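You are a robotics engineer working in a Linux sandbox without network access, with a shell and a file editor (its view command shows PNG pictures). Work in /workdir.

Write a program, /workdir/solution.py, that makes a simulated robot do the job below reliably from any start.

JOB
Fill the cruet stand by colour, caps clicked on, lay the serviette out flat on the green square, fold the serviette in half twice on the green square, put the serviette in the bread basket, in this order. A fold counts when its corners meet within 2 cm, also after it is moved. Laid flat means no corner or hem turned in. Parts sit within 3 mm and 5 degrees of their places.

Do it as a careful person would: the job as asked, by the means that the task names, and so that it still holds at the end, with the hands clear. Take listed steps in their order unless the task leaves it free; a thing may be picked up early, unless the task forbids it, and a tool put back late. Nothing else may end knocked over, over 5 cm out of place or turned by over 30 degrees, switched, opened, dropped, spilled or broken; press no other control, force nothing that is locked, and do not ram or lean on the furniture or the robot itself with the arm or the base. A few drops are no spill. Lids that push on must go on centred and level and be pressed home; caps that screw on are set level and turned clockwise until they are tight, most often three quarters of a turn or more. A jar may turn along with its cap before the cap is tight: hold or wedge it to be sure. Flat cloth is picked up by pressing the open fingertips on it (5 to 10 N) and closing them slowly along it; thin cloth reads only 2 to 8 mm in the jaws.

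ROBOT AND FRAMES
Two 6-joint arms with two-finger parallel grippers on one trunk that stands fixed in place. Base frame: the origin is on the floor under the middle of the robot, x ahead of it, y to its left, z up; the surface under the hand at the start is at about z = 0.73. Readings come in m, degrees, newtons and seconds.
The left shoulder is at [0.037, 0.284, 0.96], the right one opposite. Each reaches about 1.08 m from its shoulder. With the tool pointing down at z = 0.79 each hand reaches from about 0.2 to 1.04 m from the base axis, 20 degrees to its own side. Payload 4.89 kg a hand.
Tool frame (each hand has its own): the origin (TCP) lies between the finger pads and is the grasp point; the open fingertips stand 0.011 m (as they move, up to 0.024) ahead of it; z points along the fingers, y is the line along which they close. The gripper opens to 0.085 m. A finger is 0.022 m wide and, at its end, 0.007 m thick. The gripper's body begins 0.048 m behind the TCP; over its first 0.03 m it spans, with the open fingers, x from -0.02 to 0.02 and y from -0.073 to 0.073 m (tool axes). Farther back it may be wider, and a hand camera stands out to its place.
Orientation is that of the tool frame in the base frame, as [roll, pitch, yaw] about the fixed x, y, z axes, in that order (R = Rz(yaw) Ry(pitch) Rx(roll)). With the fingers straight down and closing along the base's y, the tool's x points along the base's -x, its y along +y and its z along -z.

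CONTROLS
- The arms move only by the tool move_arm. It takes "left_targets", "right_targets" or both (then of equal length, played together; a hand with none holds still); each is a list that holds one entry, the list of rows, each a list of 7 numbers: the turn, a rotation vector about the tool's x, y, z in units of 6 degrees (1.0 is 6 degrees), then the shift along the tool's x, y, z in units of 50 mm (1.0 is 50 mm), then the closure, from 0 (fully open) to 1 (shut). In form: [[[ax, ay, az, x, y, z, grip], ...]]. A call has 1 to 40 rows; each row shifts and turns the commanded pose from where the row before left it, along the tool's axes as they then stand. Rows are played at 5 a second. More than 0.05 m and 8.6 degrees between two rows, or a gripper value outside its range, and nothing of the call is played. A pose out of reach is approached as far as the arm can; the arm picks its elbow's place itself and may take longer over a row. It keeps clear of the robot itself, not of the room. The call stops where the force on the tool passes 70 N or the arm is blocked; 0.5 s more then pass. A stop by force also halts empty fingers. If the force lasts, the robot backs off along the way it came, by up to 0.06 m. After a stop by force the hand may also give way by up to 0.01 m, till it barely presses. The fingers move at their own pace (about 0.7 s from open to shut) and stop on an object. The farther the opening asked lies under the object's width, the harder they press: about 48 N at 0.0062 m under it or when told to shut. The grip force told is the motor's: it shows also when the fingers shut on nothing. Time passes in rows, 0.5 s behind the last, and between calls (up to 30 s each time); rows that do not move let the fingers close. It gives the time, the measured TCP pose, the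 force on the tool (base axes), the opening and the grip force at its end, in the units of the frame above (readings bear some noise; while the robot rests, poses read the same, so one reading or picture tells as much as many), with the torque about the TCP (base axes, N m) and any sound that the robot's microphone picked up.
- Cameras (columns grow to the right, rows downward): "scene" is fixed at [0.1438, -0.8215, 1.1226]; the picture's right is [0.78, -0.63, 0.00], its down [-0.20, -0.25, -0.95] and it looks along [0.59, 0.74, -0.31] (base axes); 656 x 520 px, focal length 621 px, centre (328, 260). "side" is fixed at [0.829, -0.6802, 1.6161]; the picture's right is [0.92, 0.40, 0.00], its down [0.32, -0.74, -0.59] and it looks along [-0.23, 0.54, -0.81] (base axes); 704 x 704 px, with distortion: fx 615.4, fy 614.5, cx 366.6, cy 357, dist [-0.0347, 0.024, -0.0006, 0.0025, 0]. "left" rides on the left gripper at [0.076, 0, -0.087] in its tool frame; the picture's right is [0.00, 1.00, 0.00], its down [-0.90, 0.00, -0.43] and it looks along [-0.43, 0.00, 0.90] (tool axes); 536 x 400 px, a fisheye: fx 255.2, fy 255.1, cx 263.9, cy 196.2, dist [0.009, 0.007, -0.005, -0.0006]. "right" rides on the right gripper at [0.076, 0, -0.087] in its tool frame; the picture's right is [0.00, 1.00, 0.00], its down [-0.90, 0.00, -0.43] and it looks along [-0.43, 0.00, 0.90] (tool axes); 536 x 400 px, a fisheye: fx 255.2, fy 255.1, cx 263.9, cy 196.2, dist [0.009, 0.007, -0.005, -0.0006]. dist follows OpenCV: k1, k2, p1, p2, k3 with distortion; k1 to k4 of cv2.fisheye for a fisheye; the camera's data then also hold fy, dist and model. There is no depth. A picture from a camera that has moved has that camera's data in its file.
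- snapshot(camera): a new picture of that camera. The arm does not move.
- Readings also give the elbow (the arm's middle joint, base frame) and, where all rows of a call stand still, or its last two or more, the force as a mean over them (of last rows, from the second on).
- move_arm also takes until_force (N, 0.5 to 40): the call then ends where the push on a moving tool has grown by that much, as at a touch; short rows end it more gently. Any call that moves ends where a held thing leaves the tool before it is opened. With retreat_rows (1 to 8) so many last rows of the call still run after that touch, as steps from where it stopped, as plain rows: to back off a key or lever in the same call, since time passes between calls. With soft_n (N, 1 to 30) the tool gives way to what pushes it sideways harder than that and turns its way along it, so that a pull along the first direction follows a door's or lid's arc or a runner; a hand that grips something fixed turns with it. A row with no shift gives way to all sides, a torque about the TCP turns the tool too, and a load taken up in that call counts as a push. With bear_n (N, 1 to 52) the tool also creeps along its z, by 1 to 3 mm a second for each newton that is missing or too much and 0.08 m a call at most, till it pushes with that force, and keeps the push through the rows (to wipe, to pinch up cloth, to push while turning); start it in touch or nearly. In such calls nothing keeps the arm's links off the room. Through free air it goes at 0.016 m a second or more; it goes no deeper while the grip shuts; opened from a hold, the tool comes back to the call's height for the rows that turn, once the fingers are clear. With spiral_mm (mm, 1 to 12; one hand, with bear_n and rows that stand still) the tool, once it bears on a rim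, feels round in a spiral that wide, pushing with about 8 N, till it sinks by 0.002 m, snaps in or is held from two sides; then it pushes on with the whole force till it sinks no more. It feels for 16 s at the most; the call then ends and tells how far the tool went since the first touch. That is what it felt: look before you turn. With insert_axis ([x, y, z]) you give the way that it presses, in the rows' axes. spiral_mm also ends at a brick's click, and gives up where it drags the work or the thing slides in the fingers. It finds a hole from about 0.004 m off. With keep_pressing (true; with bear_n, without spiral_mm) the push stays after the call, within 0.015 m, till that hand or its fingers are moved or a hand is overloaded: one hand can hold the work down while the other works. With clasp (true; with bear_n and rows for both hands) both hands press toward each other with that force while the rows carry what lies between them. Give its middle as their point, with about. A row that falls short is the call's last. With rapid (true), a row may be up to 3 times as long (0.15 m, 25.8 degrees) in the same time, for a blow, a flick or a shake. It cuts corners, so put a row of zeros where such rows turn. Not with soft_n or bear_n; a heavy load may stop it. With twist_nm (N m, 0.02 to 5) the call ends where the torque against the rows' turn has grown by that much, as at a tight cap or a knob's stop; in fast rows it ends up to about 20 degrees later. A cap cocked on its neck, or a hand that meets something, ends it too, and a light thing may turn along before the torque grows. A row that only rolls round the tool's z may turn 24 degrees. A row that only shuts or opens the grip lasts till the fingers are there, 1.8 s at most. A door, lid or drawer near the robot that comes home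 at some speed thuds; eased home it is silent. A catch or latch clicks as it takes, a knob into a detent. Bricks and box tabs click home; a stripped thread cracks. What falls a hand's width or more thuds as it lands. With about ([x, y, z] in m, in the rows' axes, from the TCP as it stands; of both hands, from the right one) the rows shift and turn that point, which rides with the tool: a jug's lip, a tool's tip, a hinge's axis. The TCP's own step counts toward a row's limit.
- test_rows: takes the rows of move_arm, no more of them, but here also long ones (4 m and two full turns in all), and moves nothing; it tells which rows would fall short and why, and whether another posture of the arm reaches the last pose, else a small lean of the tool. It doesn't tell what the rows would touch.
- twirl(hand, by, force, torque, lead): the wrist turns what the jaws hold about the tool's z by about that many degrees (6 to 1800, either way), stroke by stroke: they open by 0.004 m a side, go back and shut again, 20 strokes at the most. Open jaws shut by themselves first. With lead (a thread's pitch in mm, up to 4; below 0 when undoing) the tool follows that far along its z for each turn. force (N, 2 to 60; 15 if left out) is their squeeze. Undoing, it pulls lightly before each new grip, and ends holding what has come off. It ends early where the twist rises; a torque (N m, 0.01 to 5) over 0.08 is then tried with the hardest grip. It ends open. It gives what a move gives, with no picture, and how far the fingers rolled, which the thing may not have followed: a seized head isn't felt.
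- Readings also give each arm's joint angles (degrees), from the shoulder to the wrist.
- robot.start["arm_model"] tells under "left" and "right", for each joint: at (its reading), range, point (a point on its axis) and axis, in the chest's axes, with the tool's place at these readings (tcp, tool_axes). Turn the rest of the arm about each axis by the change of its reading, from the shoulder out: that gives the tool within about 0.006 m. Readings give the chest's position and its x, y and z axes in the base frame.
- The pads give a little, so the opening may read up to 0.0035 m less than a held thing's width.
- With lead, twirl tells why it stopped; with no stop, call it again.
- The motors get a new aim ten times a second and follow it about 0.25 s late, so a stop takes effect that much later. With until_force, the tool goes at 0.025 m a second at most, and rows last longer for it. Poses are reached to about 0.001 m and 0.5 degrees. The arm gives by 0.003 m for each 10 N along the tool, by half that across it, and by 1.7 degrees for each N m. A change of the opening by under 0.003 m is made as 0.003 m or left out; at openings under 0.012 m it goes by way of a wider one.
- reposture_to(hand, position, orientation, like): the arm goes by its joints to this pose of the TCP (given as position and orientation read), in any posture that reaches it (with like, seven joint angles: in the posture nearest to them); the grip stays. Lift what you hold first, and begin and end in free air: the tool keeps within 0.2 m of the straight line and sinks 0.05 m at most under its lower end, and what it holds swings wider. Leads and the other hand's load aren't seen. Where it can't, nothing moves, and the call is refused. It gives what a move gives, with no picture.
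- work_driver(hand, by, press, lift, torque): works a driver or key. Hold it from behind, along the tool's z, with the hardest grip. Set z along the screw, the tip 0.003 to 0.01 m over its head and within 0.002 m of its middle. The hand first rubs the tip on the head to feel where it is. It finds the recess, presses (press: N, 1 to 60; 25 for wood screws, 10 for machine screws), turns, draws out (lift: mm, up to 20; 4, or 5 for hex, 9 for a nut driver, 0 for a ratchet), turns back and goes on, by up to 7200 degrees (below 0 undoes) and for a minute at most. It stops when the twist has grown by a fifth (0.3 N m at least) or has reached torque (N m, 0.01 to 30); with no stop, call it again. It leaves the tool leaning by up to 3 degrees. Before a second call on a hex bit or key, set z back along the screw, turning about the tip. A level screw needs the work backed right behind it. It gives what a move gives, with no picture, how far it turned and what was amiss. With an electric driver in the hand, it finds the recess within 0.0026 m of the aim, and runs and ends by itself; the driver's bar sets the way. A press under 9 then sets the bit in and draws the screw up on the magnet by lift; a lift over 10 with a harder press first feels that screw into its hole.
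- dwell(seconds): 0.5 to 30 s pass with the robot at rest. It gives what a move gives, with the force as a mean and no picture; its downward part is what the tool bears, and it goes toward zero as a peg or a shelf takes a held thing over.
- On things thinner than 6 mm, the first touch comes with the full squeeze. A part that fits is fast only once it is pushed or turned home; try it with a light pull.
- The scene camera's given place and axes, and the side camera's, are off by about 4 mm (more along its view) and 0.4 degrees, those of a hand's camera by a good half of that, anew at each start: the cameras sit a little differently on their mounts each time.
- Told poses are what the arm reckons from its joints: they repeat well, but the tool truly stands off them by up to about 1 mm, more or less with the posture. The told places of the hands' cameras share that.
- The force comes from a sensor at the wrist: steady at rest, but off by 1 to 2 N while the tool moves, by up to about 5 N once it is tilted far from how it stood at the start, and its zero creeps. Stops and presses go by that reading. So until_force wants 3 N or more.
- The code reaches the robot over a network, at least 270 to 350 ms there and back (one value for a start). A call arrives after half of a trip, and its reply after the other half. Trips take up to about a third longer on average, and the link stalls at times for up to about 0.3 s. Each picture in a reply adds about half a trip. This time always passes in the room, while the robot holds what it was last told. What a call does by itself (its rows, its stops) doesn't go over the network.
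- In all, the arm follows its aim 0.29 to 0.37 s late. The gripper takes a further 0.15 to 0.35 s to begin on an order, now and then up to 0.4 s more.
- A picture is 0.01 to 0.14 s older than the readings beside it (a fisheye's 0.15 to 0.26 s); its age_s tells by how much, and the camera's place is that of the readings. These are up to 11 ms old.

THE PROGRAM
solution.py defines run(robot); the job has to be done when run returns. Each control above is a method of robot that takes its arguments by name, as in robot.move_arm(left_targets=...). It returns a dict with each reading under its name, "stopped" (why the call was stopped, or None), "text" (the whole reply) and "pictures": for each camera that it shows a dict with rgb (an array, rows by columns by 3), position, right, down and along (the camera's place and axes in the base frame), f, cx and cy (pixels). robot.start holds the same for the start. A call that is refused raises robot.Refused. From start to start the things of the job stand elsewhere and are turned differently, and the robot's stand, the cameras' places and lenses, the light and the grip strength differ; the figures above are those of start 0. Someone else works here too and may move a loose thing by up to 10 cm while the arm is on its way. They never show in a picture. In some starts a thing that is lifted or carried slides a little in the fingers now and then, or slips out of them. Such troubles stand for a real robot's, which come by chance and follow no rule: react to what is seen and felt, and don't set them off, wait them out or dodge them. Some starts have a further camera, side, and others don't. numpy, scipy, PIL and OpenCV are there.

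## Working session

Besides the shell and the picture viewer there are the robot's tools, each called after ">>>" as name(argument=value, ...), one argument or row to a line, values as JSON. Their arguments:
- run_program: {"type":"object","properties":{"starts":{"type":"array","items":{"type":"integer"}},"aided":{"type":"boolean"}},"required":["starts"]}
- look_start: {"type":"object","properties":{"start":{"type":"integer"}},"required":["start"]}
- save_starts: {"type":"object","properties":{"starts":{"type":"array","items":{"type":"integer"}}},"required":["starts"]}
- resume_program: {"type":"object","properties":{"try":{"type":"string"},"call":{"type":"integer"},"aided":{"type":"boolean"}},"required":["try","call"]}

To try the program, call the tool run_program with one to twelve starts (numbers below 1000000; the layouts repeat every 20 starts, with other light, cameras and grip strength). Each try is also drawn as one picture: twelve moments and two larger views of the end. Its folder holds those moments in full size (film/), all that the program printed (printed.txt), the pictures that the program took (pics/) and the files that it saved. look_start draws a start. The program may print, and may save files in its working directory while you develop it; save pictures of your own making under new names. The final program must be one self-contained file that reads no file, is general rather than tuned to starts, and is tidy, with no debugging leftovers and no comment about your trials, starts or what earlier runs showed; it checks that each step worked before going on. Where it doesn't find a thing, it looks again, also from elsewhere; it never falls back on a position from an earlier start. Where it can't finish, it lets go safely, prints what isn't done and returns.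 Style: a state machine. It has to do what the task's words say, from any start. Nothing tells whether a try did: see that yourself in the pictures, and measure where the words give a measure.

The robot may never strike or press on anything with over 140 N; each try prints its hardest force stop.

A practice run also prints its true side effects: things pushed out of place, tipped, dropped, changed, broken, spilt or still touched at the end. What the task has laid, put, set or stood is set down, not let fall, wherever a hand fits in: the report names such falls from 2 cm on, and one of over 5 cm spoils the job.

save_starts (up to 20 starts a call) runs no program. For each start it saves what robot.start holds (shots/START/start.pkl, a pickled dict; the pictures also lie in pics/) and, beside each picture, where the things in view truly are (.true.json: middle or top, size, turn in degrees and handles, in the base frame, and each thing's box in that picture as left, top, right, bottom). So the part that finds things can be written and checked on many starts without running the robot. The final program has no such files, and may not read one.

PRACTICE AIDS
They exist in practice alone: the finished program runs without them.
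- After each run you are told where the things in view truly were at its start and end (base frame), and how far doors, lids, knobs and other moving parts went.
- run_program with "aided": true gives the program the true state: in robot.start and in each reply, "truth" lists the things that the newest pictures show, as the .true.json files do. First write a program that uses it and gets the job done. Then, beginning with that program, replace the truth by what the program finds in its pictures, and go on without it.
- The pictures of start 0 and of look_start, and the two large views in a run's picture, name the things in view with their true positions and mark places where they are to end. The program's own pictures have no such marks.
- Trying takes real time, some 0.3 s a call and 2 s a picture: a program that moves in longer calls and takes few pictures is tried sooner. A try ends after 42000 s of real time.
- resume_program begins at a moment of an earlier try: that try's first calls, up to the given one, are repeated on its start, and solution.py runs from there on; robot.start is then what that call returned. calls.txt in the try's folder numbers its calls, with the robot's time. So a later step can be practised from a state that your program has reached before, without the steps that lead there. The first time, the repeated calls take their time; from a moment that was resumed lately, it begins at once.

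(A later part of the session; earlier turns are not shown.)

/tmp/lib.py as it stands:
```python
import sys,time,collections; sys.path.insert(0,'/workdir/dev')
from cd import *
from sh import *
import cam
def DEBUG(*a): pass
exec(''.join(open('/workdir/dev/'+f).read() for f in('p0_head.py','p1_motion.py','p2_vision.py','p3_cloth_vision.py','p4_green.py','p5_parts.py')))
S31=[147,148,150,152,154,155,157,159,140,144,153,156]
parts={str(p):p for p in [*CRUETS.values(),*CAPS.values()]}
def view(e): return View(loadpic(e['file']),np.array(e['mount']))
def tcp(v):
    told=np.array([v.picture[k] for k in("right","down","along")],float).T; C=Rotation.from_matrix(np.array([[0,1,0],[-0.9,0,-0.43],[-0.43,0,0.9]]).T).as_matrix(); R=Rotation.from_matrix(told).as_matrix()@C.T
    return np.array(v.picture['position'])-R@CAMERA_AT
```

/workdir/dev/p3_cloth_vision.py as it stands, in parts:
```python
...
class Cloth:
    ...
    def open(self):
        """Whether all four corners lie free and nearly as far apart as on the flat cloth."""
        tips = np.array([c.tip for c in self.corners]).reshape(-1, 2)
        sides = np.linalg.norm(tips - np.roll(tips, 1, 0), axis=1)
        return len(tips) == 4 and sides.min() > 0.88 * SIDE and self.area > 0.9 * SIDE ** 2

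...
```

>>> run_program(
  starts=[202,204,208,210,211,213,214,215,216,217,218,219],
  aided=true,
)

```text
start 202: the program ran to its end; ended at 685 s after 305 calls; force stops 0; side effects: none; picture: runs/048_start202/film.png
truly, at the start (base frame, m): cruet stand middle [0.695, -0.538, 0.742], turned -92.0 degrees; oil cruet middle [0.563, -0.619, 0.78], turned 42.0 degrees; vinegar cruet middle [0.61, -0.413, 0.78], turned -91.0 degrees; salt cruet middle [0.603, -0.482, 0.757], turned -111.0 degrees; pepper cruet middle [0.555, -0.543, 0.757], turned 14.0 degrees; oil cap middle [0.612, -0.537, 0.739], turned -120.0 degrees; vinegar cap middle [0.542, -0.388, 0.739], turned -100.0 degrees; salt cap middle [0.499, -0.615, 0.739], turned -14.0 degrees; pepper cap middle [0.516, -0.312, 0.739], turned 167.0 degrees; serviette middle [0.698, -0.195, 0.746], its own corners [[0.699, -0.14, 0.733], [0.633, -0.184, 0.731], [0.689, -0.316, 0.731], [0.784, -0.161, 0.731]], 32% lying open; green square top [0.7, 0.15, 0.73], turned -90.0 degrees; basket top [0.853, -0.52, 0.734], turned -90.0 degrees
truly, at the end (base frame, m): cruet stand middle [0.697, -0.539, 0.742], turned -92.0 degrees; oil cruet middle [0.7, -0.446, 0.788], turned 41.0 degrees; vinegar cruet middle [0.698, -0.512, 0.788], turned -99.0 degrees; salt cruet middle [0.696, -0.574, 0.765], turned -123.0 degrees; pepper cruet middle [0.695, -0.635, 0.765], turned 12.0 degrees; oil cap middle [0.7, -0.446, 0.838], turned -92.0 degrees; vinegar cap middle [0.698, -0.512, 0.838], turned -146.0 degrees; salt cap middle [0.696, -0.574, 0.793], turned -82.0 degrees; pepper cap middle [0.695, -0.635, 0.793], turned 164.0 degrees; serviette middle [0.858, -0.515, 0.737], its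 own corners [[0.792, -0.589, 0.737], [0.8, -0.597, 0.737], [0.8, -0.596, 0.74], [0.791, -0.586, 0.735]], 26% lying open; green square top [0.7, 0.15, 0.73], turned -90.0 degrees; basket top [0.853, -0.52, 0.734], turned -90.0 degrees
ok layers 4 spread 14 Sk........tttLeFueFcB 685 3972

start 204: the program ran to its end; ended at 1085 s after 508 calls; force stops 0; side effects: none; picture: runs/048_start204/film.png
truly, at the start (base frame, m): cruet stand middle [0.59, -0.396, 0.742], turned 83.0 degrees; oil cruet middle [0.478, -0.477, 0.78], turned -74.0 degrees; vinegar cruet middle [0.465, -0.205, 0.78], turned -88.0 degrees; salt cruet middle [0.505, -0.348, 0.757], turned -90.0 degrees; pepper cruet middle [0.461, -0.405, 0.757], turned -81.0 degrees; oil cap middle [0.492, -0.282, 0.739], turned -63.0 degrees; vinegar cap middle [0.416, -0.305, 0.739], turned 122.0 degrees; salt cap middle [0.414, -0.464, 0.739], turned -101.0 degrees; pepper cap middle [0.448, -0.147, 0.739], turned 120.0 degrees; serviette middle [0.513, -0.049, 0.746], its own corners [[0.515, 0.013, 0.73], [0.445, -0.025, 0.731], [0.518, -0.181, 0.731], [0.615, -0.102, 0.731]], 30% lying open; green square top [0.6, 0.3, 0.73], turned -90.0 degrees; basket top [0.753, -0.37, 0.734], turned -90.0 degrees; bread basket middle [0.753, -0.37, 0.75], turned -90.0 degrees
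truly, at the end (base frame, m): cruet stand middle [0.591, -0.396, 0.742], turned 83.0 degrees; oil cruet middle [0.581, -0.488, 0.788], turned -71.0 degrees; vinegar cruet middle [0.588, -0.423, 0.788], turned -66.0 degrees; salt cruet middle [0.596, -0.361, 0.765], turned -88.0 degrees; pepper cruet middle [0.603, -0.301, 0.765], turned -77.0 degrees; oil cap middle [0.581, -0.488, 0.838], turned -60.0 degrees; vinegar cap middle [0.588, -0.423, 0.838], turned 125.0 degrees; salt cap middle [0.596, -0.361, 0.793], turned 141.0 degrees; pepper cap middle [0.603, -0.301, 0.793], turned -176.0 degrees; serviette middle [0.761, -0.359, 0.738], its own corners [[0.717, -0.449, 0.735], [0.723, -0.449, 0.738], [0.721, -0.449, 0.74], [0.72, -0.443, 0.749]], 26% lying open; green square top [0.6, 0.3, 0.73], turned -90.0 degrees; basket top [0.753, -0.37, 0.734], turned -90.0 degrees; bread basket middle [0.753, -0.37, 0.75], turned -90.0 degrees
ok layers 4 spread 16 Sk.......<Sk.<Sk.T..ttttLttLtttLoqeFueFcB 1085 6711

start 208: the program ran to its end; ended at 777 s after 344 calls; force stops 0; side effects: none; picture: runs/048_start208/film.png
truly, at the start (base frame, m): cruet stand middle [0.601, -0.344, 0.742], turned -89.0 degrees; oil cruet middle [0.52, -0.473, 0.78], turned -5.0 degrees; vinegar cruet middle [0.447, -0.131, 0.78], turned -106.0 degrees; salt cruet middle [0.507, -0.304, 0.757], turned -130.0 degrees; pepper cruet middle [0.511, -0.383, 0.757], turned -70.0 degrees; oil cap middle [0.446, -0.275, 0.739], turned -153.0 degrees; vinegar cap middle [0.455, -0.394, 0.739], turned 27.0 degrees; salt cap middle [0.45, -0.468, 0.739], turned 65.0 degrees; pepper cap middle [0.462, -0.213, 0.739], turned 8.0 degrees; serviette middle [0.583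, -0.019, 0.747], its own corners [[0.57, 0.045, 0.731], [0.509, -0.019, 0.731], [0.59, -0.156, 0.731], [0.668, 0.002, 0.731]], 30% lying open; green square top [0.6, 0.3, 0.73], turned -90.0 degrees; basket top [0.753, -0.37, 0.734], turned -90.0 degrees; bread basket middle [0.753, -0.37, 0.75], turned -90.0 degrees
truly, at the end (base frame, m): cruet stand middle [0.603, -0.344, 0.742], turned -89.0 degrees; oil cruet middle [0.601, -0.251, 0.788], turned 2.0 degrees; vinegar cruet middle [0.603, -0.316, 0.788], turned -104.0 degrees; salt cruet middle [0.604, -0.38, 0.765], turned -138.0 degrees; pepper cruet middle [0.605, -0.44, 0.765], turned -45.0 degrees; oil cap middle [0.601, -0.251, 0.838], turned 157.0 degrees; vinegar cap middle [0.603, -0.316, 0.838], turned 29.0 degrees; salt cap middle [0.604, -0.38, 0.793], turned 66.0 degrees; pepper cap middle [0.605, -0.44, 0.793], turned -11.0 degrees; serviette middle [0.757, -0.365, 0.737], its own corners [[0.703, -0.448, 0.737], [0.702, -0.446, 0.738], [0.703, -0.448, 0.735], [0.704, -0.447, 0.736]], 26% lying open; green square top [0.6, 0.3, 0.73], turned -90.0 degrees; basket top [0.753, -0.37, 0.734], turned -90.0 degrees; bread basket middle [0.753, -0.37, 0.75], turned -90.0 degrees
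ok layers 4 spread 4 Sk.....k....tLpLeFueFcB 777 4611

start 210: the program ran to its end; ended at 843 s after 368 calls; force stops 0; side effects: none; picture: runs/048_start210/film.png
truly, at the start (base frame, m): cruet stand middle [0.702, -0.417, 0.742], turned -90.0 degrees; oil cruet middle [0.612, -0.517, 0.78], turned 85.0 degrees; vinegar cruet middle [0.557, -0.21, 0.78], turned -101.0 degrees; salt cruet middle [0.605, -0.306, 0.757], turned -139.0 degrees; pepper cruet middle [0.634, -0.41, 0.757], turned -93.0 degrees; oil cap middle [0.575, -0.392, 0.739], turned 124.0 degrees; vinegar cap middle [0.567, -0.454, 0.739], turned -59.0 degrees; salt cap middle [0.493, -0.504, 0.739], turned -33.0 degrees; pepper cap middle [0.518, -0.327, 0.739], turned -32.0 degrees; serviette middle [0.666, -0.072, 0.746], its own corners [[0.638, 0.02, 0.731], [0.585, -0.064, 0.733], [0.69, -0.204, 0.731], [0.784, -0.048, 0.731]], 35% lying open; green square top [0.7, 0.25, 0.73], turned -90.0 degrees; basket top [0.852, -0.431, 0.734], turned -90.0 degrees; bread basket middle [0.852, -0.431, 0.75], turned -90.0 degrees
truly, at the end (base frame, m): cruet stand middle [0.702, -0.416, 0.742], turned -91.0 degrees; oil cruet middle [0.704, -0.323, 0.788], turned 84.0 degrees; vinegar cruet middle [0.703, -0.389, 0.788], turned -96.0 degrees; salt cruet middle [0.702, -0.452, 0.765], turned -179.0 degrees; pepper cruet middle [0.702, -0.512, 0.765], turned 176.0 degrees; oil cap middle [0.704, -0.323, 0.838], turned 102.0 degrees; vinegar cap middle [0.703, -0.389, 0.838], turned -50.0 degrees; salt cap middle [0.702, -0.452, 0.793], turned 77.0 degrees; pepper cap middle [0.702, -0.512, 0.793], turned -33.0 degrees; serviette middle [0.859, -0.43, 0.737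], its own corners [[0.798, -0.508, 0.737], [0.802, -0.512, 0.738], [0.799, -0.507, 0.738], [0.797, -0.505, 0.735]], 26% lying open; green square top [0.7, 0.25, 0.73], turned -90.0 degrees; basket top [0.852, -0.431, 0.734], turned -90.0 degrees
ok layers 4 spread 9 Sk...<Sk.k.....<Sk.T..tLeFueFcB 843 4452

start 211: the program ran to its end; ended at 211 s after 49 calls; force stops 0; side effects: none; picture: runs/048_start211/film.png
truly, at the start (base frame, m): cruet stand middle [0.643, -0.407, 0.742], turned -87.0 degrees; oil cruet middle [0.552, -0.533, 0.78], turned -95.0 degrees; vinegar cruet middle [0.521, -0.27, 0.78], turned -99.0 degrees; salt cruet middle [0.554, -0.371, 0.757], turned -70.0 degrees; pepper cruet middle [0.557, -0.461, 0.757], turned -64.0 degrees; oil cap middle [0.466, -0.241, 0.739], turned 70.0 degrees; vinegar cap middle [0.446, -0.474, 0.739], turned 153.0 degrees; salt cap middle [0.489, -0.529, 0.739], turned 94.0 degrees; pepper cap middle [0.471, -0.13, 0.739], turned -13.0 degrees; serviette middle [0.633, -0.05, 0.747], its own corners [[0.621, 0.008, 0.731], [0.556, -0.048, 0.731], [0.635, -0.19, 0.731], [0.741, -0.041, 0.731]], 31% lying open; green square top [0.65, 0.25, 0.73], turned -90.0 degrees; basket top [0.803, -0.42, 0.734], turned -90.0 degrees; bread basket middle [0.803, -0.42, 0.75], turned -90.0 degrees
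truly, at the end (base frame, m): cruet stand middle [0.643, -0.407, 0.742], turned -87.0 degrees; oil cruet middle [0.552, -0.533, 0.78], turned -95.0 degrees; vinegar cruet middle [0.521, -0.27, 0.78], turned -99.0 degrees; salt cruet middle [0.554, -0.371, 0.757], turned -70.0 degrees; pepper cruet middle [0.557, -0.461, 0.757], turned -64.0 degrees; oil cap middle [0.466, -0.241, 0.739], turned 70.0 degrees; vinegar cap middle [0.446, -0.474, 0.739], turned 153.0 degrees; salt cap middle [0.489, -0.529, 0.739], turned 94.0 degrees; pepper cap middle [0.471, -0.13, 0.739], turned -13.0 degrees; serviette middle [0.633, -0.05, 0.747], its own corners [[0.621, 0.008, 0.731], [0.556, -0.048, 0.731], [0.635, -0.19, 0.731], [0.741, -0.041, 0.731]], 31% lying open; green square top [0.65, 0.25, 0.73], turned -90.0 degrees; basket top [0.803, -0.42, 0.734], turned -90.0 degrees; teal t-shirt middle [1.032, -0.028, 0.752], its own corners (two of the hem, then the upper outer ends) [[1.074, -0.048, 0.731], [1.039, -0.014, 0.752], [1.116, -0.095, 0.733], [1.064, 0.046, 0.731]], the middle of its top edge [0.932, -0.106, 0.734], 24% lying open; peg middle [1.095, 0.295, 0.738], turned 5.0 degrees; peg middle [1.09, 0.35, 0.738], turned -6.0 degrees
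FAIL Stuck('the oil cruet is not to be seen on the table') layers 0 spread 198 Sky 210 832

start 213: the program ran to its end; ended at 784 s after 342 calls; force stops 0; side effects: none; picture: runs/048_start213/film.png
truly, at the start (base frame, m): cruet stand middle [0.695, -0.385, 0.742], turned -89.0 degrees; oil cruet middle [0.604, -0.479, 0.78], turned 44.0 degrees; vinegar cruet middle [0.528, -0.258, 0.78], turned 100.0 degrees; salt cruet middle [0.599, -0.286, 0.757], turned -91.0 degrees; pepper cruet middle [0.603, -0.396, 0.757], turned -20.0 degrees; oil cap middle [0.535, -0.316, 0.739], turned -97.0 degrees; vinegar cap middle [0.54, -0.371, 0.739], turned -33.0 degrees; salt cap middle [0.535, -0.507, 0.739], turned -108.0 degrees; pepper cap middle [0.539, -0.146, 0.739], turned 163.0 degrees; serviette middle [0.657, -0.066, 0.747], its own corners [[0.675, 0.005, 0.731], [0.586, -0.029, 0.731], [0.654, -0.189, 0.731], [0.753, -0.064, 0.731]], 31% lying open; green square top [0.7, 0.3, 0.73], turned -90.0 degrees; basket top [0.852, -0.262, 0.734], turned -91.0 degrees; bread basket middle [0.852, -0.262, 0.75], turned -91.0 degrees
truly, at the end (base frame, m): cruet stand middle [0.697, -0.385, 0.742], turned -89.0 degrees; oil cruet middle [0.696, -0.292, 0.788], turned 48.0 degrees; vinegar cruet middle [0.697, -0.357, 0.788], turned 101.0 degrees; salt cruet middle [0.699, -0.42, 0.765], turned -120.0 degrees; pepper cruet middle [0.7, -0.481, 0.765], turned -17.0 degrees; oil cap middle [0.696, -0.292, 0.838], turned 95.0 degrees; vinegar cap middle [0.697, -0.357, 0.838], turned -44.0 degrees; salt cap middle [0.699, -0.42, 0.793], turned -106.0 degrees; pepper cap middle [0.7, -0.481, 0.793], turned -165.0 degrees; serviette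 middle [0.861, -0.255, 0.737], its own corners [[0.805, -0.334, 0.736], [0.808, -0.339, 0.736], [0.806, -0.337, 0.737], [0.804, -0.336, 0.735]], 26% lying open; green square top [0.7, 0.3, 0.73], turned -90.0 degrees; basket top [0.852, -0.262, 0.734], turned -91.0 degrees
ok layers 4 spread 6 Sk......<Sk...tttLqeFueFcB 784 4378

start 214: the program ran to its end; ended at 642 s after 253 calls; force stops 0; side effects: none; picture: runs/048_start214/film.png
truly, at the start (base frame, m): cruet stand middle [0.653, -0.423, 0.742], turned -90.0 degrees; oil cruet middle [0.521, -0.503, 0.78], turned -91.0 degrees; vinegar cruet middle [0.487, -0.199, 0.78], turned -60.0 degrees; salt cruet middle [0.528, -0.316, 0.757], turned -115.0 degrees; pepper cruet middle [0.576, -0.468, 0.757], turned -79.0 degrees; oil cap middle [0.516, -0.38, 0.739], turned 155.0 degrees; vinegar cap middle [0.58, -0.386, 0.739], turned -94.0 degrees; salt cap middle [0.459, -0.564, 0.739], turned 161.0 degrees; pepper cap middle [0.464, -0.33, 0.739], turned -164.0 degrees; serviette middle [0.581, -0.086, 0.747], its own corners [[0.581, -0.032, 0.731], [0.512, -0.067, 0.732], [0.584, -0.213, 0.731], [0.647, -0.037, 0.732]], 30% lying open; green square top [0.65, 0.25, 0.73], turned -90.0 degrees; basket top [0.803, -0.42, 0.734], turned -90.0 degrees; bread basket middle [0.803, -0.42, 0.75], turned -90.0 degrees
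truly, at the end (base frame, m): cruet stand middle [0.654, -0.422, 0.742], turned -93.0 degrees; oil cruet middle [0.659, -0.329, 0.788], turned -84.0 degrees; vinegar cruet middle [0.655, -0.394, 0.788], turned -33.0 degrees; salt cruet middle [0.653, -0.458, 0.765], turned -101.0 degrees; pepper cruet middle [0.65, -0.517, 0.765], turned -170.0 degrees; oil cap middle [0.659, -0.329, 0.838], turned 155.0 degrees; vinegar cap middle [0.655, -0.394, 0.838], turned 165.0 degrees; salt cap middle [0.653, -0.458, 0.793], turned 145.0 degrees; pepper cap middle [0.777, -0.046, 0.739], turned -112.0 degrees; serviette middle [0.581, -0.086, 0.747], its own corners [[0.581, -0.032, 0.731], [0.512, -0.067, 0.732], [0.584, -0.213, 0.731], [0.647, -0.037, 0.732]], 30% lying open; green square top [0.65, 0.25, 0.73], turned -90.0 degrees; basket top [0.803, -0.42, 0.734], turned -90.0 degrees; teal t-shirt middle [1.032, -0.029, 0.752], its own corners (two of the hem, then the upper outer ends) [[1.074, -0.048, 0.731], [1.039, -0.014, 0.752], [1.116, -0.095, 0.733], [1.064, 0.046, 0.731]], the middle of its top edge [0.932, -0.106, 0.734], 24% lying open; bread basket middle [0.803, -0.42, 0.75], turned -90.0 degrees
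FAIL Stuck('the pepper cap is not to be seen on the table') layers 0 spread 187 Sk.......k..<Sk.Tk.Tky 641 2632

start 215: the program ran to its end; ended at 776 s after 343 calls; force stops 0; side effects: none; picture: runs/048_start215/film.png
truly, at the start (base frame, m): cruet stand middle [0.586, -0.369, 0.742], turned -87.0 degrees; oil cruet middle [0.487, -0.492, 0.78], turned 126.0 degrees; vinegar cruet middle [0.45, -0.142, 0.78], turned -70.0 degrees; salt cruet middle [0.456, -0.23, 0.757], turned 137.0 degrees; pepper cruet middle [0.509, -0.335, 0.757], turned 178.0 degrees; oil cap middle [0.408, -0.33, 0.739], turned -71.0 degrees; vinegar cap middle [0.426, -0.386, 0.739], turned 92.0 degrees; salt cap middle [0.496, -0.4, 0.739], turned 72.0 degrees; pepper cap middle [0.381, -0.182, 0.739], turned 85.0 degrees; serviette middle [0.549, -0.018, 0.745], its own corners [[0.542, 0.052, 0.731], [0.479, -0.006, 0.734], [0.559, -0.149, 0.731], [0.64, 0.02, 0.733]], 33% lying open; green square top [0.6, 0.3, 0.73], turned -90.0 degrees; basket top [0.748, -0.366, 0.734], turned -93.0 degrees; bread basket middle [0.748, -0.366, 0.75], turned -93.0 degrees
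truly, at the end (base frame, m): cruet stand middle [0.587, -0.369, 0.742], turned -87.0 degrees; oil cruet middle [0.584, -0.277, 0.788], turned 132.0 degrees; vinegar cruet middle [0.587, -0.342, 0.788], turned -63.0 degrees; salt cruet middle [0.59, -0.405, 0.765], turned 157.0 degrees; pepper cruet middle [0.593, -0.465, 0.765], turned 111.0 degrees; oil cap middle [0.584, -0.277, 0.838], turned -68.0 degrees; vinegar cap middle [0.587, -0.342, 0.838], turned 110.0 degrees; salt cap middle [0.59, -0.405, 0.793], turned 80.0 degrees; pepper cap middle [0.593, -0.465, 0.793], turned 118.0 degrees; serviette middle [0.75, -0.358, 0.738], its own corners [[0.703, -0.441, 0.736], [0.694, -0.427, 0.737], [0.696, -0.437, 0.742], [0.702, -0.442, 0.735]], 26% lying open; green square top [0.6, 0.3, 0.73], turned -90.0 degrees; basket top [0.748, -0.366, 0.734], turned -93.0 degrees; bread basket middle [0.748, -0.366, 0.75], turned -93.0 degrees
ok layers 4 spread 17 Sk........tL!L!LqeFueFcB 776 4484

start 216: the program ran to its end; ended at 1134 s after 558 calls; force stops 0; side effects: none; picture: runs/048_start216/film.png
truly, at the start (base frame, m): cruet stand middle [0.571, -0.478, 0.742], turned -90.0 degrees; oil cruet middle [0.493, -0.563, 0.78], turned -84.0 degrees; vinegar cruet middle [0.469, -0.367, 0.78], turned -82.0 degrees; salt cruet middle [0.483, -0.442, 0.757], turned -125.0 degrees; pepper cruet middle [0.495, -0.5, 0.757], turned -90.0 degrees; oil cap middle [0.418, -0.423, 0.739], turned 116.0 degrees; vinegar cap middle [0.424, -0.519, 0.739], turned 0.0 degrees; salt cap middle [0.41, -0.621, 0.739], turned -110.0 degrees; pepper cap middle [0.419, -0.293, 0.739], turned -129.0 degrees; serviette middle [0.564, -0.155, 0.746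], its own corners [[0.568, -0.09, 0.731], [0.493, -0.134, 0.731], [0.558, -0.286, 0.731], [0.648, -0.158, 0.731]], 31% lying open; green square top [0.6, 0.2, 0.73], turned -90.0 degrees; basket top [0.738, -0.437, 0.734], turned -96.0 degrees; bread basket middle [0.738, -0.437, 0.75], turned -96.0 degrees
truly, at the end (base frame, m): cruet stand middle [0.571, -0.478, 0.742], turned -90.0 degrees; oil cruet middle [0.571, -0.385, 0.788], turned -83.0 degrees; vinegar cruet middle [0.571, -0.451, 0.788], turned -82.0 degrees; salt cruet middle [0.572, -0.515, 0.765], turned -128.0 degrees; pepper cruet middle [0.573, -0.574, 0.765], turned -89.0 degrees; oil cap middle [0.571, -0.385, 0.838], turned 12.0 degrees; vinegar cap middle [0.571, -0.451, 0.838], turned -59.0 degrees; salt cap middle [0.572, -0.515, 0.793], turned -103.0 degrees; pepper cap middle [0.573, -0.574, 0.793], turned -123.0 degrees; serviette middle [0.575, 0.245, 0.733], its own corners [[0.644, 0.171, 0.731], [0.636, 0.171, 0.736], [0.639, 0.174, 0.737], [0.635, 0.173, 0.741]], 26% lying open; green square top [0.6, 0.2, 0.73], turned -90.0 degrees; basket top [0.738, -0.437, 0.734], turned -96.0 degrees; peg middle [1.04, 0.3, 0.738], turned -6.0 degrees; teal t-shirt middle [0.982, -0.078, 0.752], its own corners (two of the hem, then the upper outer ends) [[1.024, -0.098, 0.731], [0.989, -0.064, 0.752], [1.066, -0.145, 0.733], [1.014, -0.004, 0.731]], the middle of its top edge [0.882, -0.156, 0.734], 24% lying open; peg middle [1.045, 0.245, 0.738], turned 5.0 degrees; peg tin middle [1.06, 0.39, 0.75], turned -90.0 degrees
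TIME layers 2 spread 14 Sk........tttttLtLooppppLoqoqqpppqeFueF 1133 7426

start 217: the program ran to its end; ended at 878 s after 416 calls; force stops 0; side effects: none; picture: runs/048_start217/film.png
truly, at the start (base frame, m): cruet stand middle [0.592, -0.423, 0.742], turned -88.0 degrees; oil cruet middle [0.494, -0.539, 0.78], turned -158.0 degrees; vinegar cruet middle [0.49, -0.323, 0.78], turned -92.0 degrees; salt cruet middle [0.483, -0.39, 0.757], turned -142.0 degrees; pepper cruet middle [0.439, -0.473, 0.757], turned -143.0 degrees; oil cap middle [0.402, -0.355, 0.739], turned 81.0 degrees; vinegar cap middle [0.415, -0.417, 0.739], turned 94.0 degrees; salt cap middle [0.392, -0.557, 0.739], turned -101.0 degrees; pepper cap middle [0.418, -0.261, 0.739], turned 41.0 degrees; serviette middle [0.564, -0.082, 0.747], its own corners [[0.57, -0.034, 0.731], [0.493, -0.083, 0.731], [0.534, -0.233, 0.731], [0.647, -0.042, 0.73]], 34% lying open; green square top [0.6, 0.25, 0.73], turned -90.0 degrees; basket top [0.753, -0.42, 0.734], turned -90.0 degrees; bread basket middle [0.753, -0.42, 0.75], turned -90.0 degrees
truly, at the end (base frame, m): cruet stand middle [0.593, -0.423, 0.742], turned -88.0 degrees; oil cruet middle [0.59, -0.33, 0.788], turned -155.0 degrees; vinegar cruet middle [0.592, -0.395, 0.788], turned -90.0 degrees; salt cruet middle [0.594, -0.458, 0.765], turned -140.0 degrees; pepper cruet middle [0.597, -0.518, 0.765], turned -123.0 degrees; oil cap middle [0.59, -0.33, 0.838], turned 113.0 degrees; vinegar cap middle [0.592, -0.395, 0.838], turned 34.0 degrees; salt cap middle [0.594, -0.458, 0.793], turned -109.0 degrees; pepper cap middle [0.597, -0.518, 0.793], turned 32.0 degrees; serviette middle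 [0.762, -0.415, 0.738], its own corners [[0.714, -0.499, 0.745], [0.712, -0.497, 0.744], [0.715, -0.506, 0.742], [0.716, -0.5, 0.745]], 25% lying open; green square top [0.6, 0.25, 0.73], turned -90.0 degrees; basket top [0.753, -0.42, 0.734], turned -90.0 degrees; bread basket middle [0.753, -0.42, 0.75], turned -90.0 degrees
ok layers 4 spread 10 Sk........tttLL!L!L!LqoqeFueFcB 878 5321

start 218: the program ran to its end; ended at 876 s after 375 calls; force stops 0; side effects: none; picture: runs/048_start218/film.png
truly, at the start (base frame, m): cruet stand middle [0.586, -0.313, 0.742], turned -97.0 degrees; oil cruet middle [0.47, -0.45, 0.78], turned -58.0 degrees; vinegar cruet middle [0.419, -0.154, 0.78], turned 76.0 degrees; salt cruet middle [0.481, -0.242, 0.757], turned -83.0 degrees; pepper cruet middle [0.481, -0.309, 0.757], turned -92.0 degrees; oil cap middle [0.411, -0.315, 0.739], turned -37.0 degrees; vinegar cap middle [0.493, -0.359, 0.739], turned 61.0 degrees; salt cap middle [0.392, -0.414, 0.739], turned 79.0 degrees; pepper cap middle [0.415, -0.244, 0.739], turned 114.0 degrees; serviette middle [0.571, -0.003, 0.746], its own corners [[0.594, 0.06, 0.731], [0.504, 0.034, 0.733], [0.533, -0.123, 0.731], [0.647, 0.004, 0.731]], 31% lying open; green square top [0.6, 0.35, 0.73], turned -90.0 degrees; basket top [0.753, -0.32, 0.734], turned -90.0 degrees; bread basket middle [0.753, -0.32, 0.75], turned -90.0 degrees
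truly, at the end (base frame, m): cruet stand middle [0.586, -0.309, 0.742], turned -100.0 degrees; oil cruet middle [0.602, -0.217, 0.788], turned -53.0 degrees; vinegar cruet middle [0.592, -0.283, 0.788], turned 82.0 degrees; salt cruet middle [0.581, -0.344, 0.765], turned -80.0 degrees; pepper cruet middle [0.571, -0.404, 0.765], turned -88.0 degrees; oil cap middle [0.602, -0.217, 0.838], turned -93.0 degrees; vinegar cap middle [0.592, -0.283, 0.838], turned 65.0 degrees; salt cap middle [0.581, -0.344, 0.793], turned 43.0 degrees; pepper cap middle [0.571, -0.404, 0.793], turned -23.0 degrees; serviette middle [0.76, -0.317, 0.737], its own corners [[0.703, -0.398, 0.735], [0.702, -0.396, 0.735], [0.706, -0.4, 0.736], [0.702, -0.397, 0.74]], 26% lying open; green square top [0.6, 0.35, 0.73], turned -90.0 degrees; basket top [0.753, -0.32, 0.734], turned -90.0 degrees; bread basket middle [0.753, -0.32, 0.75], turned -90.0 degrees
ok layers 4 spread 6 Sk........tLpopqqeFuebeFcB 876 5111

start 219: the program ran to its end; ended at 923 s after 416 calls; force stops 0; side effects: none; picture: runs/048_start219/film.png
truly, at the start (base frame, m): cruet stand middle [0.59, -0.438, 0.742], turned -88.0 degrees; oil cruet middle [0.504, -0.514, 0.78], turned -101.0 degrees; vinegar cruet middle [0.42, -0.265, 0.78], turned -98.0 degrees; salt cruet middle [0.516, -0.305, 0.757], turned -80.0 degrees; pepper cruet middle [0.468, -0.364, 0.757], turned -113.0 degrees; oil cap middle [0.411, -0.344, 0.739], turned -10.0 degrees; vinegar cap middle [0.408, -0.469, 0.739], turned 120.0 degrees; salt cap middle [0.47, -0.426, 0.739], turned 176.0 degrees; pepper cap middle [0.446, -0.163, 0.739], turned 156.0 degrees; serviette middle [0.59, -0.09, 0.746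], its own corners [[0.593, -0.019, 0.732], [0.531, -0.066, 0.736], [0.6, -0.223, 0.731], [0.662, -0.062, 0.731]], 32% lying open; green square top [0.6, 0.25, 0.73], turned -90.0 degrees; basket top [0.744, -0.415, 0.734], turned -90.0 degrees; bread basket middle [0.744, -0.415, 0.75], turned -90.0 degrees; teal t-shirt middle [0.982, -0.028, 0.752], its own corners (two of the hem, then the upper outer ends) [[1.024, -0.048, 0.731], [0.989, -0.014, 0.752], [1.066, -0.095, 0.733], [1.014, 0.046, 0.731]], the middle of its top edge [0.882, -0.106, 0.734], 24% lying open
truly, at the end (base frame, m): cruet stand middle [0.599, -0.437, 0.742], turned -93.0 degrees; oil cruet middle [0.604, -0.344, 0.788], turned -136.0 degrees; vinegar cruet middle [0.601, -0.41, 0.788], turned -98.0 degrees; salt cruet middle [0.598, -0.473, 0.765], turned -98.0 degrees; pepper cruet middle [0.595, -0.533, 0.765], turned -111.0 degrees; oil cap middle [0.604, -0.344, 0.838], turned -16.0 degrees; vinegar cap middle [0.601, -0.41, 0.838], turned 116.0 degrees; salt cap middle [0.598, -0.473, 0.793], turned 170.0 degrees; pepper cap middle [0.595, -0.533, 0.793], turned 154.0 degrees; serviette middle [0.741, -0.41, 0.737], its own corners [[0.685, -0.494, 0.736], [0.688, -0.493, 0.738], [0.686, -0.492, 0.735], [0.683, -0.49, 0.736]], 26% lying open; green square top [0.6, 0.25, 0.73], turned -90.0 degrees; basket top [0.744, -0.415, 0.734], turned -90.0 degrees; bread basket middle [0.744, -0.415, 0.75], turned -90.0 degrees
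ok layers 4 spread 6 Sk.<Sk.....<Sk....ttLpqqeFueFcB 923 5065
```

```bash
cd /workdir; grep -v "^#" runs/048_start211/log.txt | cut -c1-200 | head -70; ls runs/048_start211/pics
```

```text
STATE survey  call 0
STATE find_stand  call 15
DO find_stand call 17
  D stand 1.0
  D sightings 16
STATE take_stock  call 25
DO take_stock call 25
  D oil cruet 568 0.71 0 None [np.float64(0.59), np.float64(0.55), np.float64(0.6)]
  D vinegar cruet 625 0.96 3 0.2 [np.float64(0.81), np.float64(1.03), np.float64(0.81)]
  D salt cruet 181 0.85 3 0.8 [np.float64(1.02), np.float64(0.88), np.float64(0.91)]
  D pepper cruet 655 0.78 3 0.2 [np.float64(0.84), np.float64(0.72), np.float64(0.73)]
  D oil cap 861 0.97 3 0.4 [np.float64(0.91), np.float64(1.0), np.float64(0.98)]
  D vinegar cap 405 1.0 3 0.3 [np.float64(1.02), np.float64(0.88), np.float64(1.06)]
  D salt cap 231 0.94 2 1.0 [np.float64(0.89), np.float64(1.0), np.float64(1.06)]
  D pepper cap 665 0.97 3 0.1 [np.float64(0.92), np.float64(0.95), np.float64(1.02)]
  D oil cruet 731 0.87 1 None [np.float64(0.59), np.float64(0.55), np.float64(0.6), np.float64(0.79)]
  D vinegar cruet 768 0.96 4 0.2 [np.float64(0.81), np.float64(1.03), np.float64(0.81), np.float64(0.75)]
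  D salt cruet 199 0.85 4 0.8 [np.float64(1.02), np.float64(0.88), np.float64(0.91), np.float64(0.89)]
  D pepper cruet 892 0.83 4 0.2 [np.float64(0.84), np.float64(0.72), np.float64(0.73), np.float64(0.72)]
  D oil cap 930 0.97 4 0.4 [np.float64(0.91), np.float64(1.0), np.float64(0.98), np.float64(0.87)]
  D vinegar cap 588 1.0 4 0.3 [np.float64(1.02), np.float64(0.88), np.float64(1.06), np.float64(1.02)]
  D salt cap 241 1.0 3 0.5 [np.float64(0.89), np.float64(1.0), np.float64(1.06), np.float64(0.98)]
  D pepper cap 869 0.97 3 0.1 [np.float64(0.92), np.float64(0.95), np.float64(1.02), np.float64(0.98)]
  D oil cruet 842 0.87 1 None [np.float64(0.59), np.float64(0.55), np.float64(0.6), np.float64(0.79), 0]
  D vinegar cruet 964 0.96 5 0.2 [np.float64(0.81), np.float64(1.03), np.float64(0.81), np.float64(0.75), np.float64(0.72)]
  D salt cruet 230 0.85 5 0.8 [np.float64(1.02), np.float64(0.88), np.float64(0.91), np.float64(0.89), np.float64(1.02)]
  D pepper cruet 995 0.83 4 0.2 [np.float64(0.84), np.float64(0.72), np.float64(0.73), np.float64(0.72), np.float64(1.02)]
  D oil cap 1028 0.97 5 0.3 [np.float64(0.91), np.float64(1.0), np.float64(0.98), np.float64(0.87), np.float64(0.79)]
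  D vinegar cap 756 1.0 4 0.3 [np.float64(1.02), np.float64(0.88), np.float64(1.06), np.float64(1.02), np.float64(0.79)]
  D salt cap 258 1.0 3 0.5 [np.float64(0.89), np.float64(1.0), np.float64(1.06), np.float64(0.98), np.float64(0.79)]
  D pepper cap 985 0.98 4 0.1 [np.float64(0.92), np.float64(0.95), np.float64(1.02), np.float64(0.98), np.float64(1.02)]
  D oil cruet 859 0.87 1 None [np.float64(0.59), np.float64(0.55), np.float64(0.6), np.float64(0.79), np.float64(1.02), 0]
  D vinegar cruet 964 0.96 5 0.2 [np.float64(0.81), np.float64(1.03), np.float64(0.81), np.float64(0.75), np.float64(0.72), 0]
  D salt cruet 230 0.85 5 0.8 [np.float64(1.02), np.float64(0.88), np.float64(0.91), np.float64(0.89), np.float64(1.02), 0]
  D pepper cruet 1089 0.83 4 0.2 [np.float64(0.84), np.float64(0.72), np.float64(0.73), np.float64(0.72), np.float64(1.02), 0]
  D oil cap 1122 0.97 5 0.3 [np.float64(0.91), np.float64(1.0), np.float64(0.98), np.float64(0.87), np.float64(0.79), 0]
  D vinegar cap 756 1.0 4 0.3 [np.float64(1.02), np.float64(0.88), np.float64(1.06), np.float64(1.02), np.float64(0.79), 0]
  D salt cap 258 1.0 3 0.5 [np.float64(0.89), np.float64(1.0), np.float64(1.06), np.float64(0.98), np.float64(0.79), 0]
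  D pepper cap 1095 0.98 4 0.1 [np.float64(0.92), np.float64(0.95), np.float64(1.02), np.float64(0.98), np.float64(1.02), 0]
  D oil cruet 1057 0.87 1 None [np.float64(0.59), np.float64(0.55), np.float64(0.6), np.float64(0.79), np.float64(1.02), 0, 0]
  D vinegar cruet 964 0.96 5 0.2 [np.float64(0.81), np.float64(1.03), np.float64(0.81), np.float64(0.75), np.float64(0.72), 0, 0]
  D salt cruet 230 0.85 5 0.8 [np.float64(1.02), np.float64(0.88), np.float64(0.91), np.float64(0.89), np.float64(1.02), 0, 0]
  D pepper cruet 1225 0.83 4 0.2 [np.float64(0.84), np.float64(0.72), np.float64(0.73), np.float64(0.72), np.float64(1.02), 0, 0]
  D oil cap 1411 0.97 5 0.3 [np.float64(0.91), np.float64(1.0), np.float64(0.98), np.float64(0.87), np.float64(0.79), 0, 0]
  D vinegar cap 756 1.0 4 0.3 [np.float64(1.02), np.float64(0.88), np.float64(1.06), np.float64(1.02), np.float64(0.79), 0, 0]
  D salt cap 258 1.0 3 0.5 [np.float64(0.89), np.float64(1.0), np.float64(1.06), np.float64(0.98), np.float64(0.79), 0, 0]
  D pepper cap 1248 0.98 4 0.1 [np.float64(0.92), np.float64(0.95), np.float64(1.02), np.float64(0.98), np.float64(1.02), 0, 0]
STATE pick_part None call 39
STATE raise_part oil cruet call 39
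DO find_lying call 39
  D lying oil cruet [ 0.551 -0.528] -45 [-0.0505  0.0088] 187 207
  D lying oil cruet [0.541 0.08 ] 0 [-0.044 -0.007] 274 79
  D lying oil cruet [0.583 0.094] 0 [-0.016  0.026] 746 185
  D lying oil cruet [ 0.551 -0.537] 0 [-0.051  0.009] 200 200
  D lying oil cruet [0.802 0.134] 30 [-0.089  -0.0209] 26 17
Traceback (most recent call last):
  File "solution.py", line 2183, in drive
    STATE[0]=state.__name__; log('STATE',state.__name__,job.part if 'part' in state.__name__ else '','call',r.n); state=state()
                                                                                                                        ~~~~~^^
  File "solution.py", line 1988, in raise_part
    raise Stuck(f"the {self.part} is not to be seen on the table")
<run_path>.Stuck: the oil cruet is not to be seen on the table

000_left.json
000_left.png
000_right.json
000_right.png
000_scene.json
000_scene.png
000_side.json
000_side.png
002_left.json
002_left.png
005_left.json
005_left.png
007_left.json
007_left.png
010_left.json
010_left.png
013_left.json
013_left.png
023_right.json
023_right.png
025_right.json
025_right.png
028_right.json
028_right.png
030_right.json
030_right.png
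033_right.json
033_right.png
036_right.json
036_right.png
038_right.json
038_right.png
041_right.json
041_right.png
044_right.json
044_right.png
047_right.json
047_right.png
050_right.json
050_right.png
053_right.json
053_right.png
056_right.json
056_right.png
058_right.json
058_right.png
060_right.json
060_right.png
063_right.json
063_right.png
065_right.json
065_right.png
```

```bash
cd /workdir; python /tmp/folds.py 048 | cut -c1-200
```

```text
202 7 fold1 L,R [[1, 3], [-5, -2]] farmove [[0, 0], [2, 1]] f2 True f4 False box [0.145 0.297] 1 -0.004 0.004 
202 8        turn_half  f2 True f4 False box [0.298 0.146] 13 -0.003 0.006 
202 10   fold2 mean [9 8] rel [[9, 7], [9, 9], [-1, 0], [1, 0]] farmove [-9 -4] 14 f2 False f4 True box [0.149 0.151] 1 -0.004 0.003 
202 11        corners_to_edge 22 f2 False f4 False box [0.123 0.148] -6 -0.008 0.006 
202 12        into_basket 14 f2 False f4 True box [0.151 0.151] 7 -0.003 0.004 
204 17 fold1 L,R [[-3, 1], [2, 3]] farmove [[6, 0], [-1, -1]] f2 True f4 False box [0.148 0.298] -2 -0.004 0.004 
204 18        turn_half  f2 True f4 False box [0.298 0.148] 13 -0.003 0.005 
204 20   fold2 mean [-1  0] rel [[-2, 1], [0, -1], [0, -1], [0, 1]] farmove [1 0] 15 f2 False f4 True box [0.15 0.15] 0 -0.004 0.003 
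204 21        corners_to_edge 22 f2 False f4 False box [0.124 0.148] -6 -0.006 0.007 
204 22        into_basket 15 f2 False f4 True box [0.152 0.15 ] 19 -0.003 0.007 
208 7 fold1 L,R [[2, 0], [4, 4]] farmove [[3, -1], [-1, 0]] f2 True f4 False box [0.148 0.296] 0 -0.006 0.007 
208 8        turn_half  f2 True f4 False box [0.296 0.148] 14 -0.003 0.004 
208 10   fold2 mean [1 0] rel [[2, 2], [1, -2], [1, 1], [-1, -1]] farmove [-4  0] 5 f2 False f4 True box [0.149 0.15 ] -2 -0.003 0.003 
208 11        corners_to_edge 7 f2 False f4 False box [0.123 0.147] -6 -0.007 0.006 
208 12        into_basket 3 f2 False f4 True box [0.15  0.149] 12 -0.004 0.003 
210 5 fold1 L,R [[-1, 0], [-4, -4]] farmove [[0, 1], [4, 1]] f2 True f4 False box [0.147 0.299] 2 -0.002 0.003 
210 6        turn_half  f2 True f4 False box [0.299 0.147] 14 -0.002 0.003 
210 8   fold2 mean [4 3] rel [[3, 2], [6, 5], [0, 0], [0, 0]] farmove [-1  0] 8 f2 False f4 True box [0.149 0.15 ] 0 -0.002 0.003 
210 9        corners_to_edge 15 f2 False f4 False box [0.123 0.148] -6 -0.007 0.007 
210 10        into_basket 9 f2 False f4 True box [0.15  0.151] 8 -0.003 0.003 
213 8 fold1 L,R [[-1, -2], [-1, -4]] farmove [[5, -1], [1, 2]] f2 True f4 False box [0.146 0.296] -2 -0.004 0.004 
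213 9        turn_half  f2 True f4 False box [0.297 0.147] 13 -0.002 0.003 
213 11   fold2 mean [3 1] rel [[2, 1], [4, 1], [1, 0], [-1, 0]] farmove [-6  0] 5 f2 False f4 True box [0.149 0.15 ] -1 -0.003 0.002 
213 12        corners_to_edge 5 f2 False f4 False box [0.124 0.149] -6 -0.007 0.007 
213 13        into_basket 5 f2 False f4 True box [0.152 0.152] 11 -0.003 0.003 
215 8 fold1 L,R [[1, -1], [-4, 0]] farmove [[-1, 0], [9, 1]] f2 True f4 False box [0.147 0.295] 2 -0.004 0.004 
215 9        turn_half  f2 True f4 False box [0.296 0.147] 14 -0.003 0.004 
215 11   fold2 mean [-6 -1] rel [[-5, -1], [-6, -1], [0, 0], [0, 0]] farmove [6 1] 19 f2 False f4 True box [0.145 0.15 ] 0 -0.004 0.004 
215 12        corners_to_edge 16 f2 False f4 False box [0.125 0.146] -4 -0.006 0.006 
215 13        into_basket 17 f2 False f4 True box [0.151 0.148] 14 -0.004 0.003 
216 27 fold1 L,R [[0, -9], [-1, 5]] farmove [[-1, -1], [1, -1]] f2 True f4 False box [0.147 0.294] 0 -0.003 0.005 
216 28        turn_half  f2 True f4 False box [0.298 0.148] 14 -0.003 0.012 
217 14 fold1 L,R [[-2, -10], [0, -2]] farmove [[-1, 1], [0, 0]] f2 True f4 False box [0.147 0.295] 0 -0.003 0.004 
217 15        turn_half  f2 True f4 False box [0.296 0.147] 13 -0.003 0.006 
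217 17   fold2 mean [-5 -1] rel [[-6, -2], [-4, 0], [3, 0], [-3, 0]] farmove [ 1 -1] 10 f2 False f4 True box [0.148 0.149] 2 -0.004 0.004 
217 18        corners_to_edge 14 f2 False f4 False box [0.121 0.146] -5 -0.006 0.006 
217 19        into_basket 9 f2 False f4 True box [0.151 0.149] 17 -0.007 0.004 
218 10 fold1 L,R [[-2, -6], [5, -2]] farmove [[7, 2], [0, 0]] f2 True f4 False box [0.146 0.297] -1 -0.003 0.005 
218 11        turn_half  f2 True f4 False box [0.298 0.146] 13 -0.003 0.005 
218 15   fold2 mean [3 3] rel [[1, 2], [5, 3], [2, 0], [-2, 0]] farmove [5 0] 8 f2 False f4 True box [0.151 0.151] 1 -0.003 0.002 
218 16        corners_to_edge 16 f2 False f4 False box [0.123 0.149] -5 -0.007 0.006 
218 17        into_basket 6 f2 False f4 True box [0.153 0.151] 10 -0.004 0.003 
219 9 fold1 L,R [[0, 0], [10, 2]] farmove [[0, 2], [-3, 2]] f2 True f4 False box [0.149 0.298] 0 -0.002 0.005 
219 10        turn_half  f2 True f4 False box [0.299 0.149] 13 -0.002 0.002 
219 12   fold2 mean [4 3] rel [[4, 0], [4, 6], [1, 0], [-1, 0]] farmove [-2 -1] 9 f2 False f4 True box [0.152 0.15 ] -1 -0.003 0.002 
219 13        corners_to_edge 9 f2 False f4 False box [0.121 0.151] -5 -0.007 0.006 
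219 14        into_basket 6 f2 False f4 True box [0.151 0.152] 11 -0.005 0.002 
```

```bash
cd /workdir; cat > /tmp/o1.py <<'EOF'
exec(open('/tmp/lib.py').read())
import inspect; print(inspect.getsource(sys.modules['sh']))
EOF
python /tmp/o1.py; cat dev/cd.py | head -30; cat /tmp/t5.py | head -40
```

```text
import sys,json,glob; sys.path.insert(0,'/workdir/dev'); sys.path.insert(0,'/workdir')
from cam import *
def shown(run,s):
    d=f'/workdir/runs/{run}_start{s}'; sh=json.load(open(d+'/shown.json')); pics=[f for f in sorted(glob.glob(d+'/pics/*.png')) if not f.split('/')[-1].startswith('000')]
    for e,f in zip(sh,pics): e['file']=f
    return sh
def pic(run,s,n): return [e for e in shown(run,s) if e['n']>=n][0]

import sys,json,glob; sys.path.insert(0,'/workdir/dev'); sys.path.insert(0,'/workdir')
from cam import *
STARTS=[120,121,122,123,124,125,126,129,131,133,136,138]
def data(s,run='030'):
    d=f'/workdir/runs/{run}_start{s}'; sh=json.load(open(d+'/shown.json')); pics=[f for f in sorted(glob.glob(d+'/pics/*.png')) if not f.split('/')[-1].startswith('000')]
    for e,f in zip(sh,pics): e['file']=f
    return sh
exec(open('/tmp/lib.py').read())
import pickle,collections
M={}; R=collections.defaultdict(list); parts={str(p):p for p in [*CRUETS.values(),*CAPS.values()]}
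for s in STARTS:
    D=data(s); e=D[0]; v=View(loadpic(e['file'])); T=e['truth']; c=np.array(T['cruet stand']['centre'][:2])
    st=stand_in(v,c+[-0.08,0.05]); stand_in(View(loadpic(D[-1]['file'])),c)
    eyes=Eyes(None); views=[View(loadpic(e['file'])) for e in D[1:5]]; sightings=[]
    for v in views:
        S=Sight(v)
        for kind in KINDS:
            xy=S.fit(kind,RINGS[kind],st.point(HOLES[kind],0))
            if xy is not None: sightings.append((v,v.showing(S.edges(kind,RINGS[kind],xy,0.002)),kind))
    shape=lambda x:Square(x[:2],np.degrees(x[2]),STAND)
    def misfit(x,view,pixels,k): return np.linalg.norm(view.points(pixels,TABLE+STAND_TOP)-shape(x).point(HOLES[k],0),axis=1)-RINGS[k][0,0]-x[3]
    x=eyes.calibrate('right',sightings,misfit,[*st.centre,np.radians(st.turn),0]); st=shape(x)
    M[s]=eyes.mount['right']
    print(s,len(sightings),np.round(np.degrees(M[s][:3]),2),np.round(M[s][3:]*1e3,1),np.round((st.centre-c)*1e3,1),round(x[3]*1e3,2))
    rng=np.random.default_rng(s)
    for e in D[5:-1]:
        if e['tag'] not in('above','pre','hover','after'): continue
        p=parts[e['part']]; v=View(loadpic(e['file']),M[s]); S=Sight(v); T=e['truth']
        if e['tag'] in('above','pre'): discs=p.discs(); xy=np.array(T[e['part']]['centre'][:2])
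        else:
            discs=RINGS[p.kind]; xy=st.point(HOLES[p.kind],0)
            if p.name=='cap' or e['tag']=='after': discs=np.vstack([discs,CRUETS[p.kind].discs(SEAT)[3:]]); xy=np.array(T[p.kind+' cruet']['centre'][:2])
        S.q=(0,0); f=S.fit(p.kind,discs,xy+0.004*heading(rng.uniform(0,360)),e['tag']=='pre')
        if f is None: print('   none',s,e['tag'],p,S.q,e['file'][-14:]); continue
        d=(f-xy)*1e3; ax=unit(v.axes[:2,0]); R[e['tag'],p.name,p.radius].append([d@across(ax),d@ax,S.q[0],S.q[1]*1e3])
        if np.hypot(*d)>1.8: print('   off',s,e['tag'],p,np.round(d,1),np.round(S.q,4),e['file'][-14:])
for k in sorted(R): a=np.array(R[k]); print(k,len(a),'mean',np.round(a.mean(0),2),'std',np.round(a.std(0),2),'minq',a[:,2].min().round(2))
pickle.dump(M,open('/tmp/M.pkl','wb'))
```

View /workdir/runs/048_start211/pics/036_right.png

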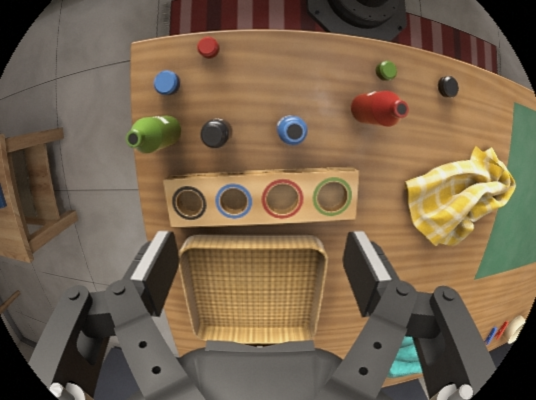

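```bash
cd /workdir; grep -n "STATE\|DO \|lying\|  D sits\|D hover\|D short\|D proud\|D pre\|thud\|left the tool" runs/048_start214/log.txt | cut -c1-170 | sed -n '45,140p'
```

```text
166:  D pre vinegar cap 0 [-0.5  1.4]
169:STATE place_part vinegar cap call 102
173:  D sits [ 1.1 -0.3]
177:  D hover vinegar cap [0.5 0.5]
181:  D short 7.7 1.0
186:STATE press_cap  call 112
190:  D proud 0.3 
192:STATE pick_part vinegar cap call 116
193:DO pick call 116
196:  D pre salt cap -100 None
197:STATE take_stock  call 118
198:DO take_stock call 118
207:STATE pick_part salt cap call 124
208:DO pick call 124
211:  D pre salt cap -70 [0.2 1.4]
214:STATE place_part salt cap call 128
218:  D sits [ 1.1 -0.2]
222:  D hover salt cap [-2.4  0.2]
226:  D short 7.9 1.3
231:STATE press_cap  call 138
235:  D proud -0.1 
237:STATE pick_part salt cap call 142
238:DO pick call 142
241:  D pre pepper cap -90 [0.7 0.5]
244:STATE place_part pepper cap call 146
246:#147 t1628 c363.9 mv  stopped in row 17 (right hand): the held thing left the tool; the commanded pose is now the measured one R[0.5876, -0.5145, 0.8286] F[-0.3, 0.6,
247:STATE put_back  call 147
248:DO put_back call 147
251:STATE find_stand  call 149
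254:DO find_stand call 151
265:STATE take_stock  call 159
266:DO take_stock call 159
274:STATE pick_part pepper cap call 165
275:DO pick call 165
278:  D pre pepper cap -120 [-0.4 -1.5]
281:STATE place_part pepper cap call 169
285:  D sits [-0.2 -2.1]
289:  D hover pepper cap [-0.3 -0.3]
293:  D short 9.1 9.1
294:STATE turn_over  call 176
295:DO turn_upright call 176
310:STATE take_stock  call 190
311:DO take_stock call 190
331:STATE pick_part pepper cap call 204
332:DO pick call 204
335:  D pre pepper cap -60 [-0.3  1.2]
338:STATE place_part pepper cap call 208
342:  D sits [ 0.6 -1.8]
346:  D hover pepper cap [-0.5 -0.7]
350:  D short 6.1 6.0
351:STATE turn_over  call 215
352:DO turn_upright call 215
367:STATE take_stock  call 229
368:DO take_stock call 229
389:STATE pick_part pepper cap call 243
390:STATE raise_part pepper cap call 243
391:DO find_lying call 243
394:  D lying pepper cap [ 0.499 -0.667] 90 [0.021 0.147] 904 1080
397:  D lying pepper cap [ 0.575 -0.668] 90 [0.02  0.147] 1080 1080
400:  D lying pepper cap [ 0.615 -0.667] 90 [0.021 0.147] 1037 1080
403:  D lying pepper cap [ 0.655 -0.667] 90 [0.021 0.147] 1021 1080
406:  D lying pepper cap [ 0.778 -0.046] 90 [ 0.012 -0.001] 76 87
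409:    STATE[0]=state.__name__; log('STATE',state.__name__,job.part if 'part' in state.__name__ else '','call',r.n); state=state()
```

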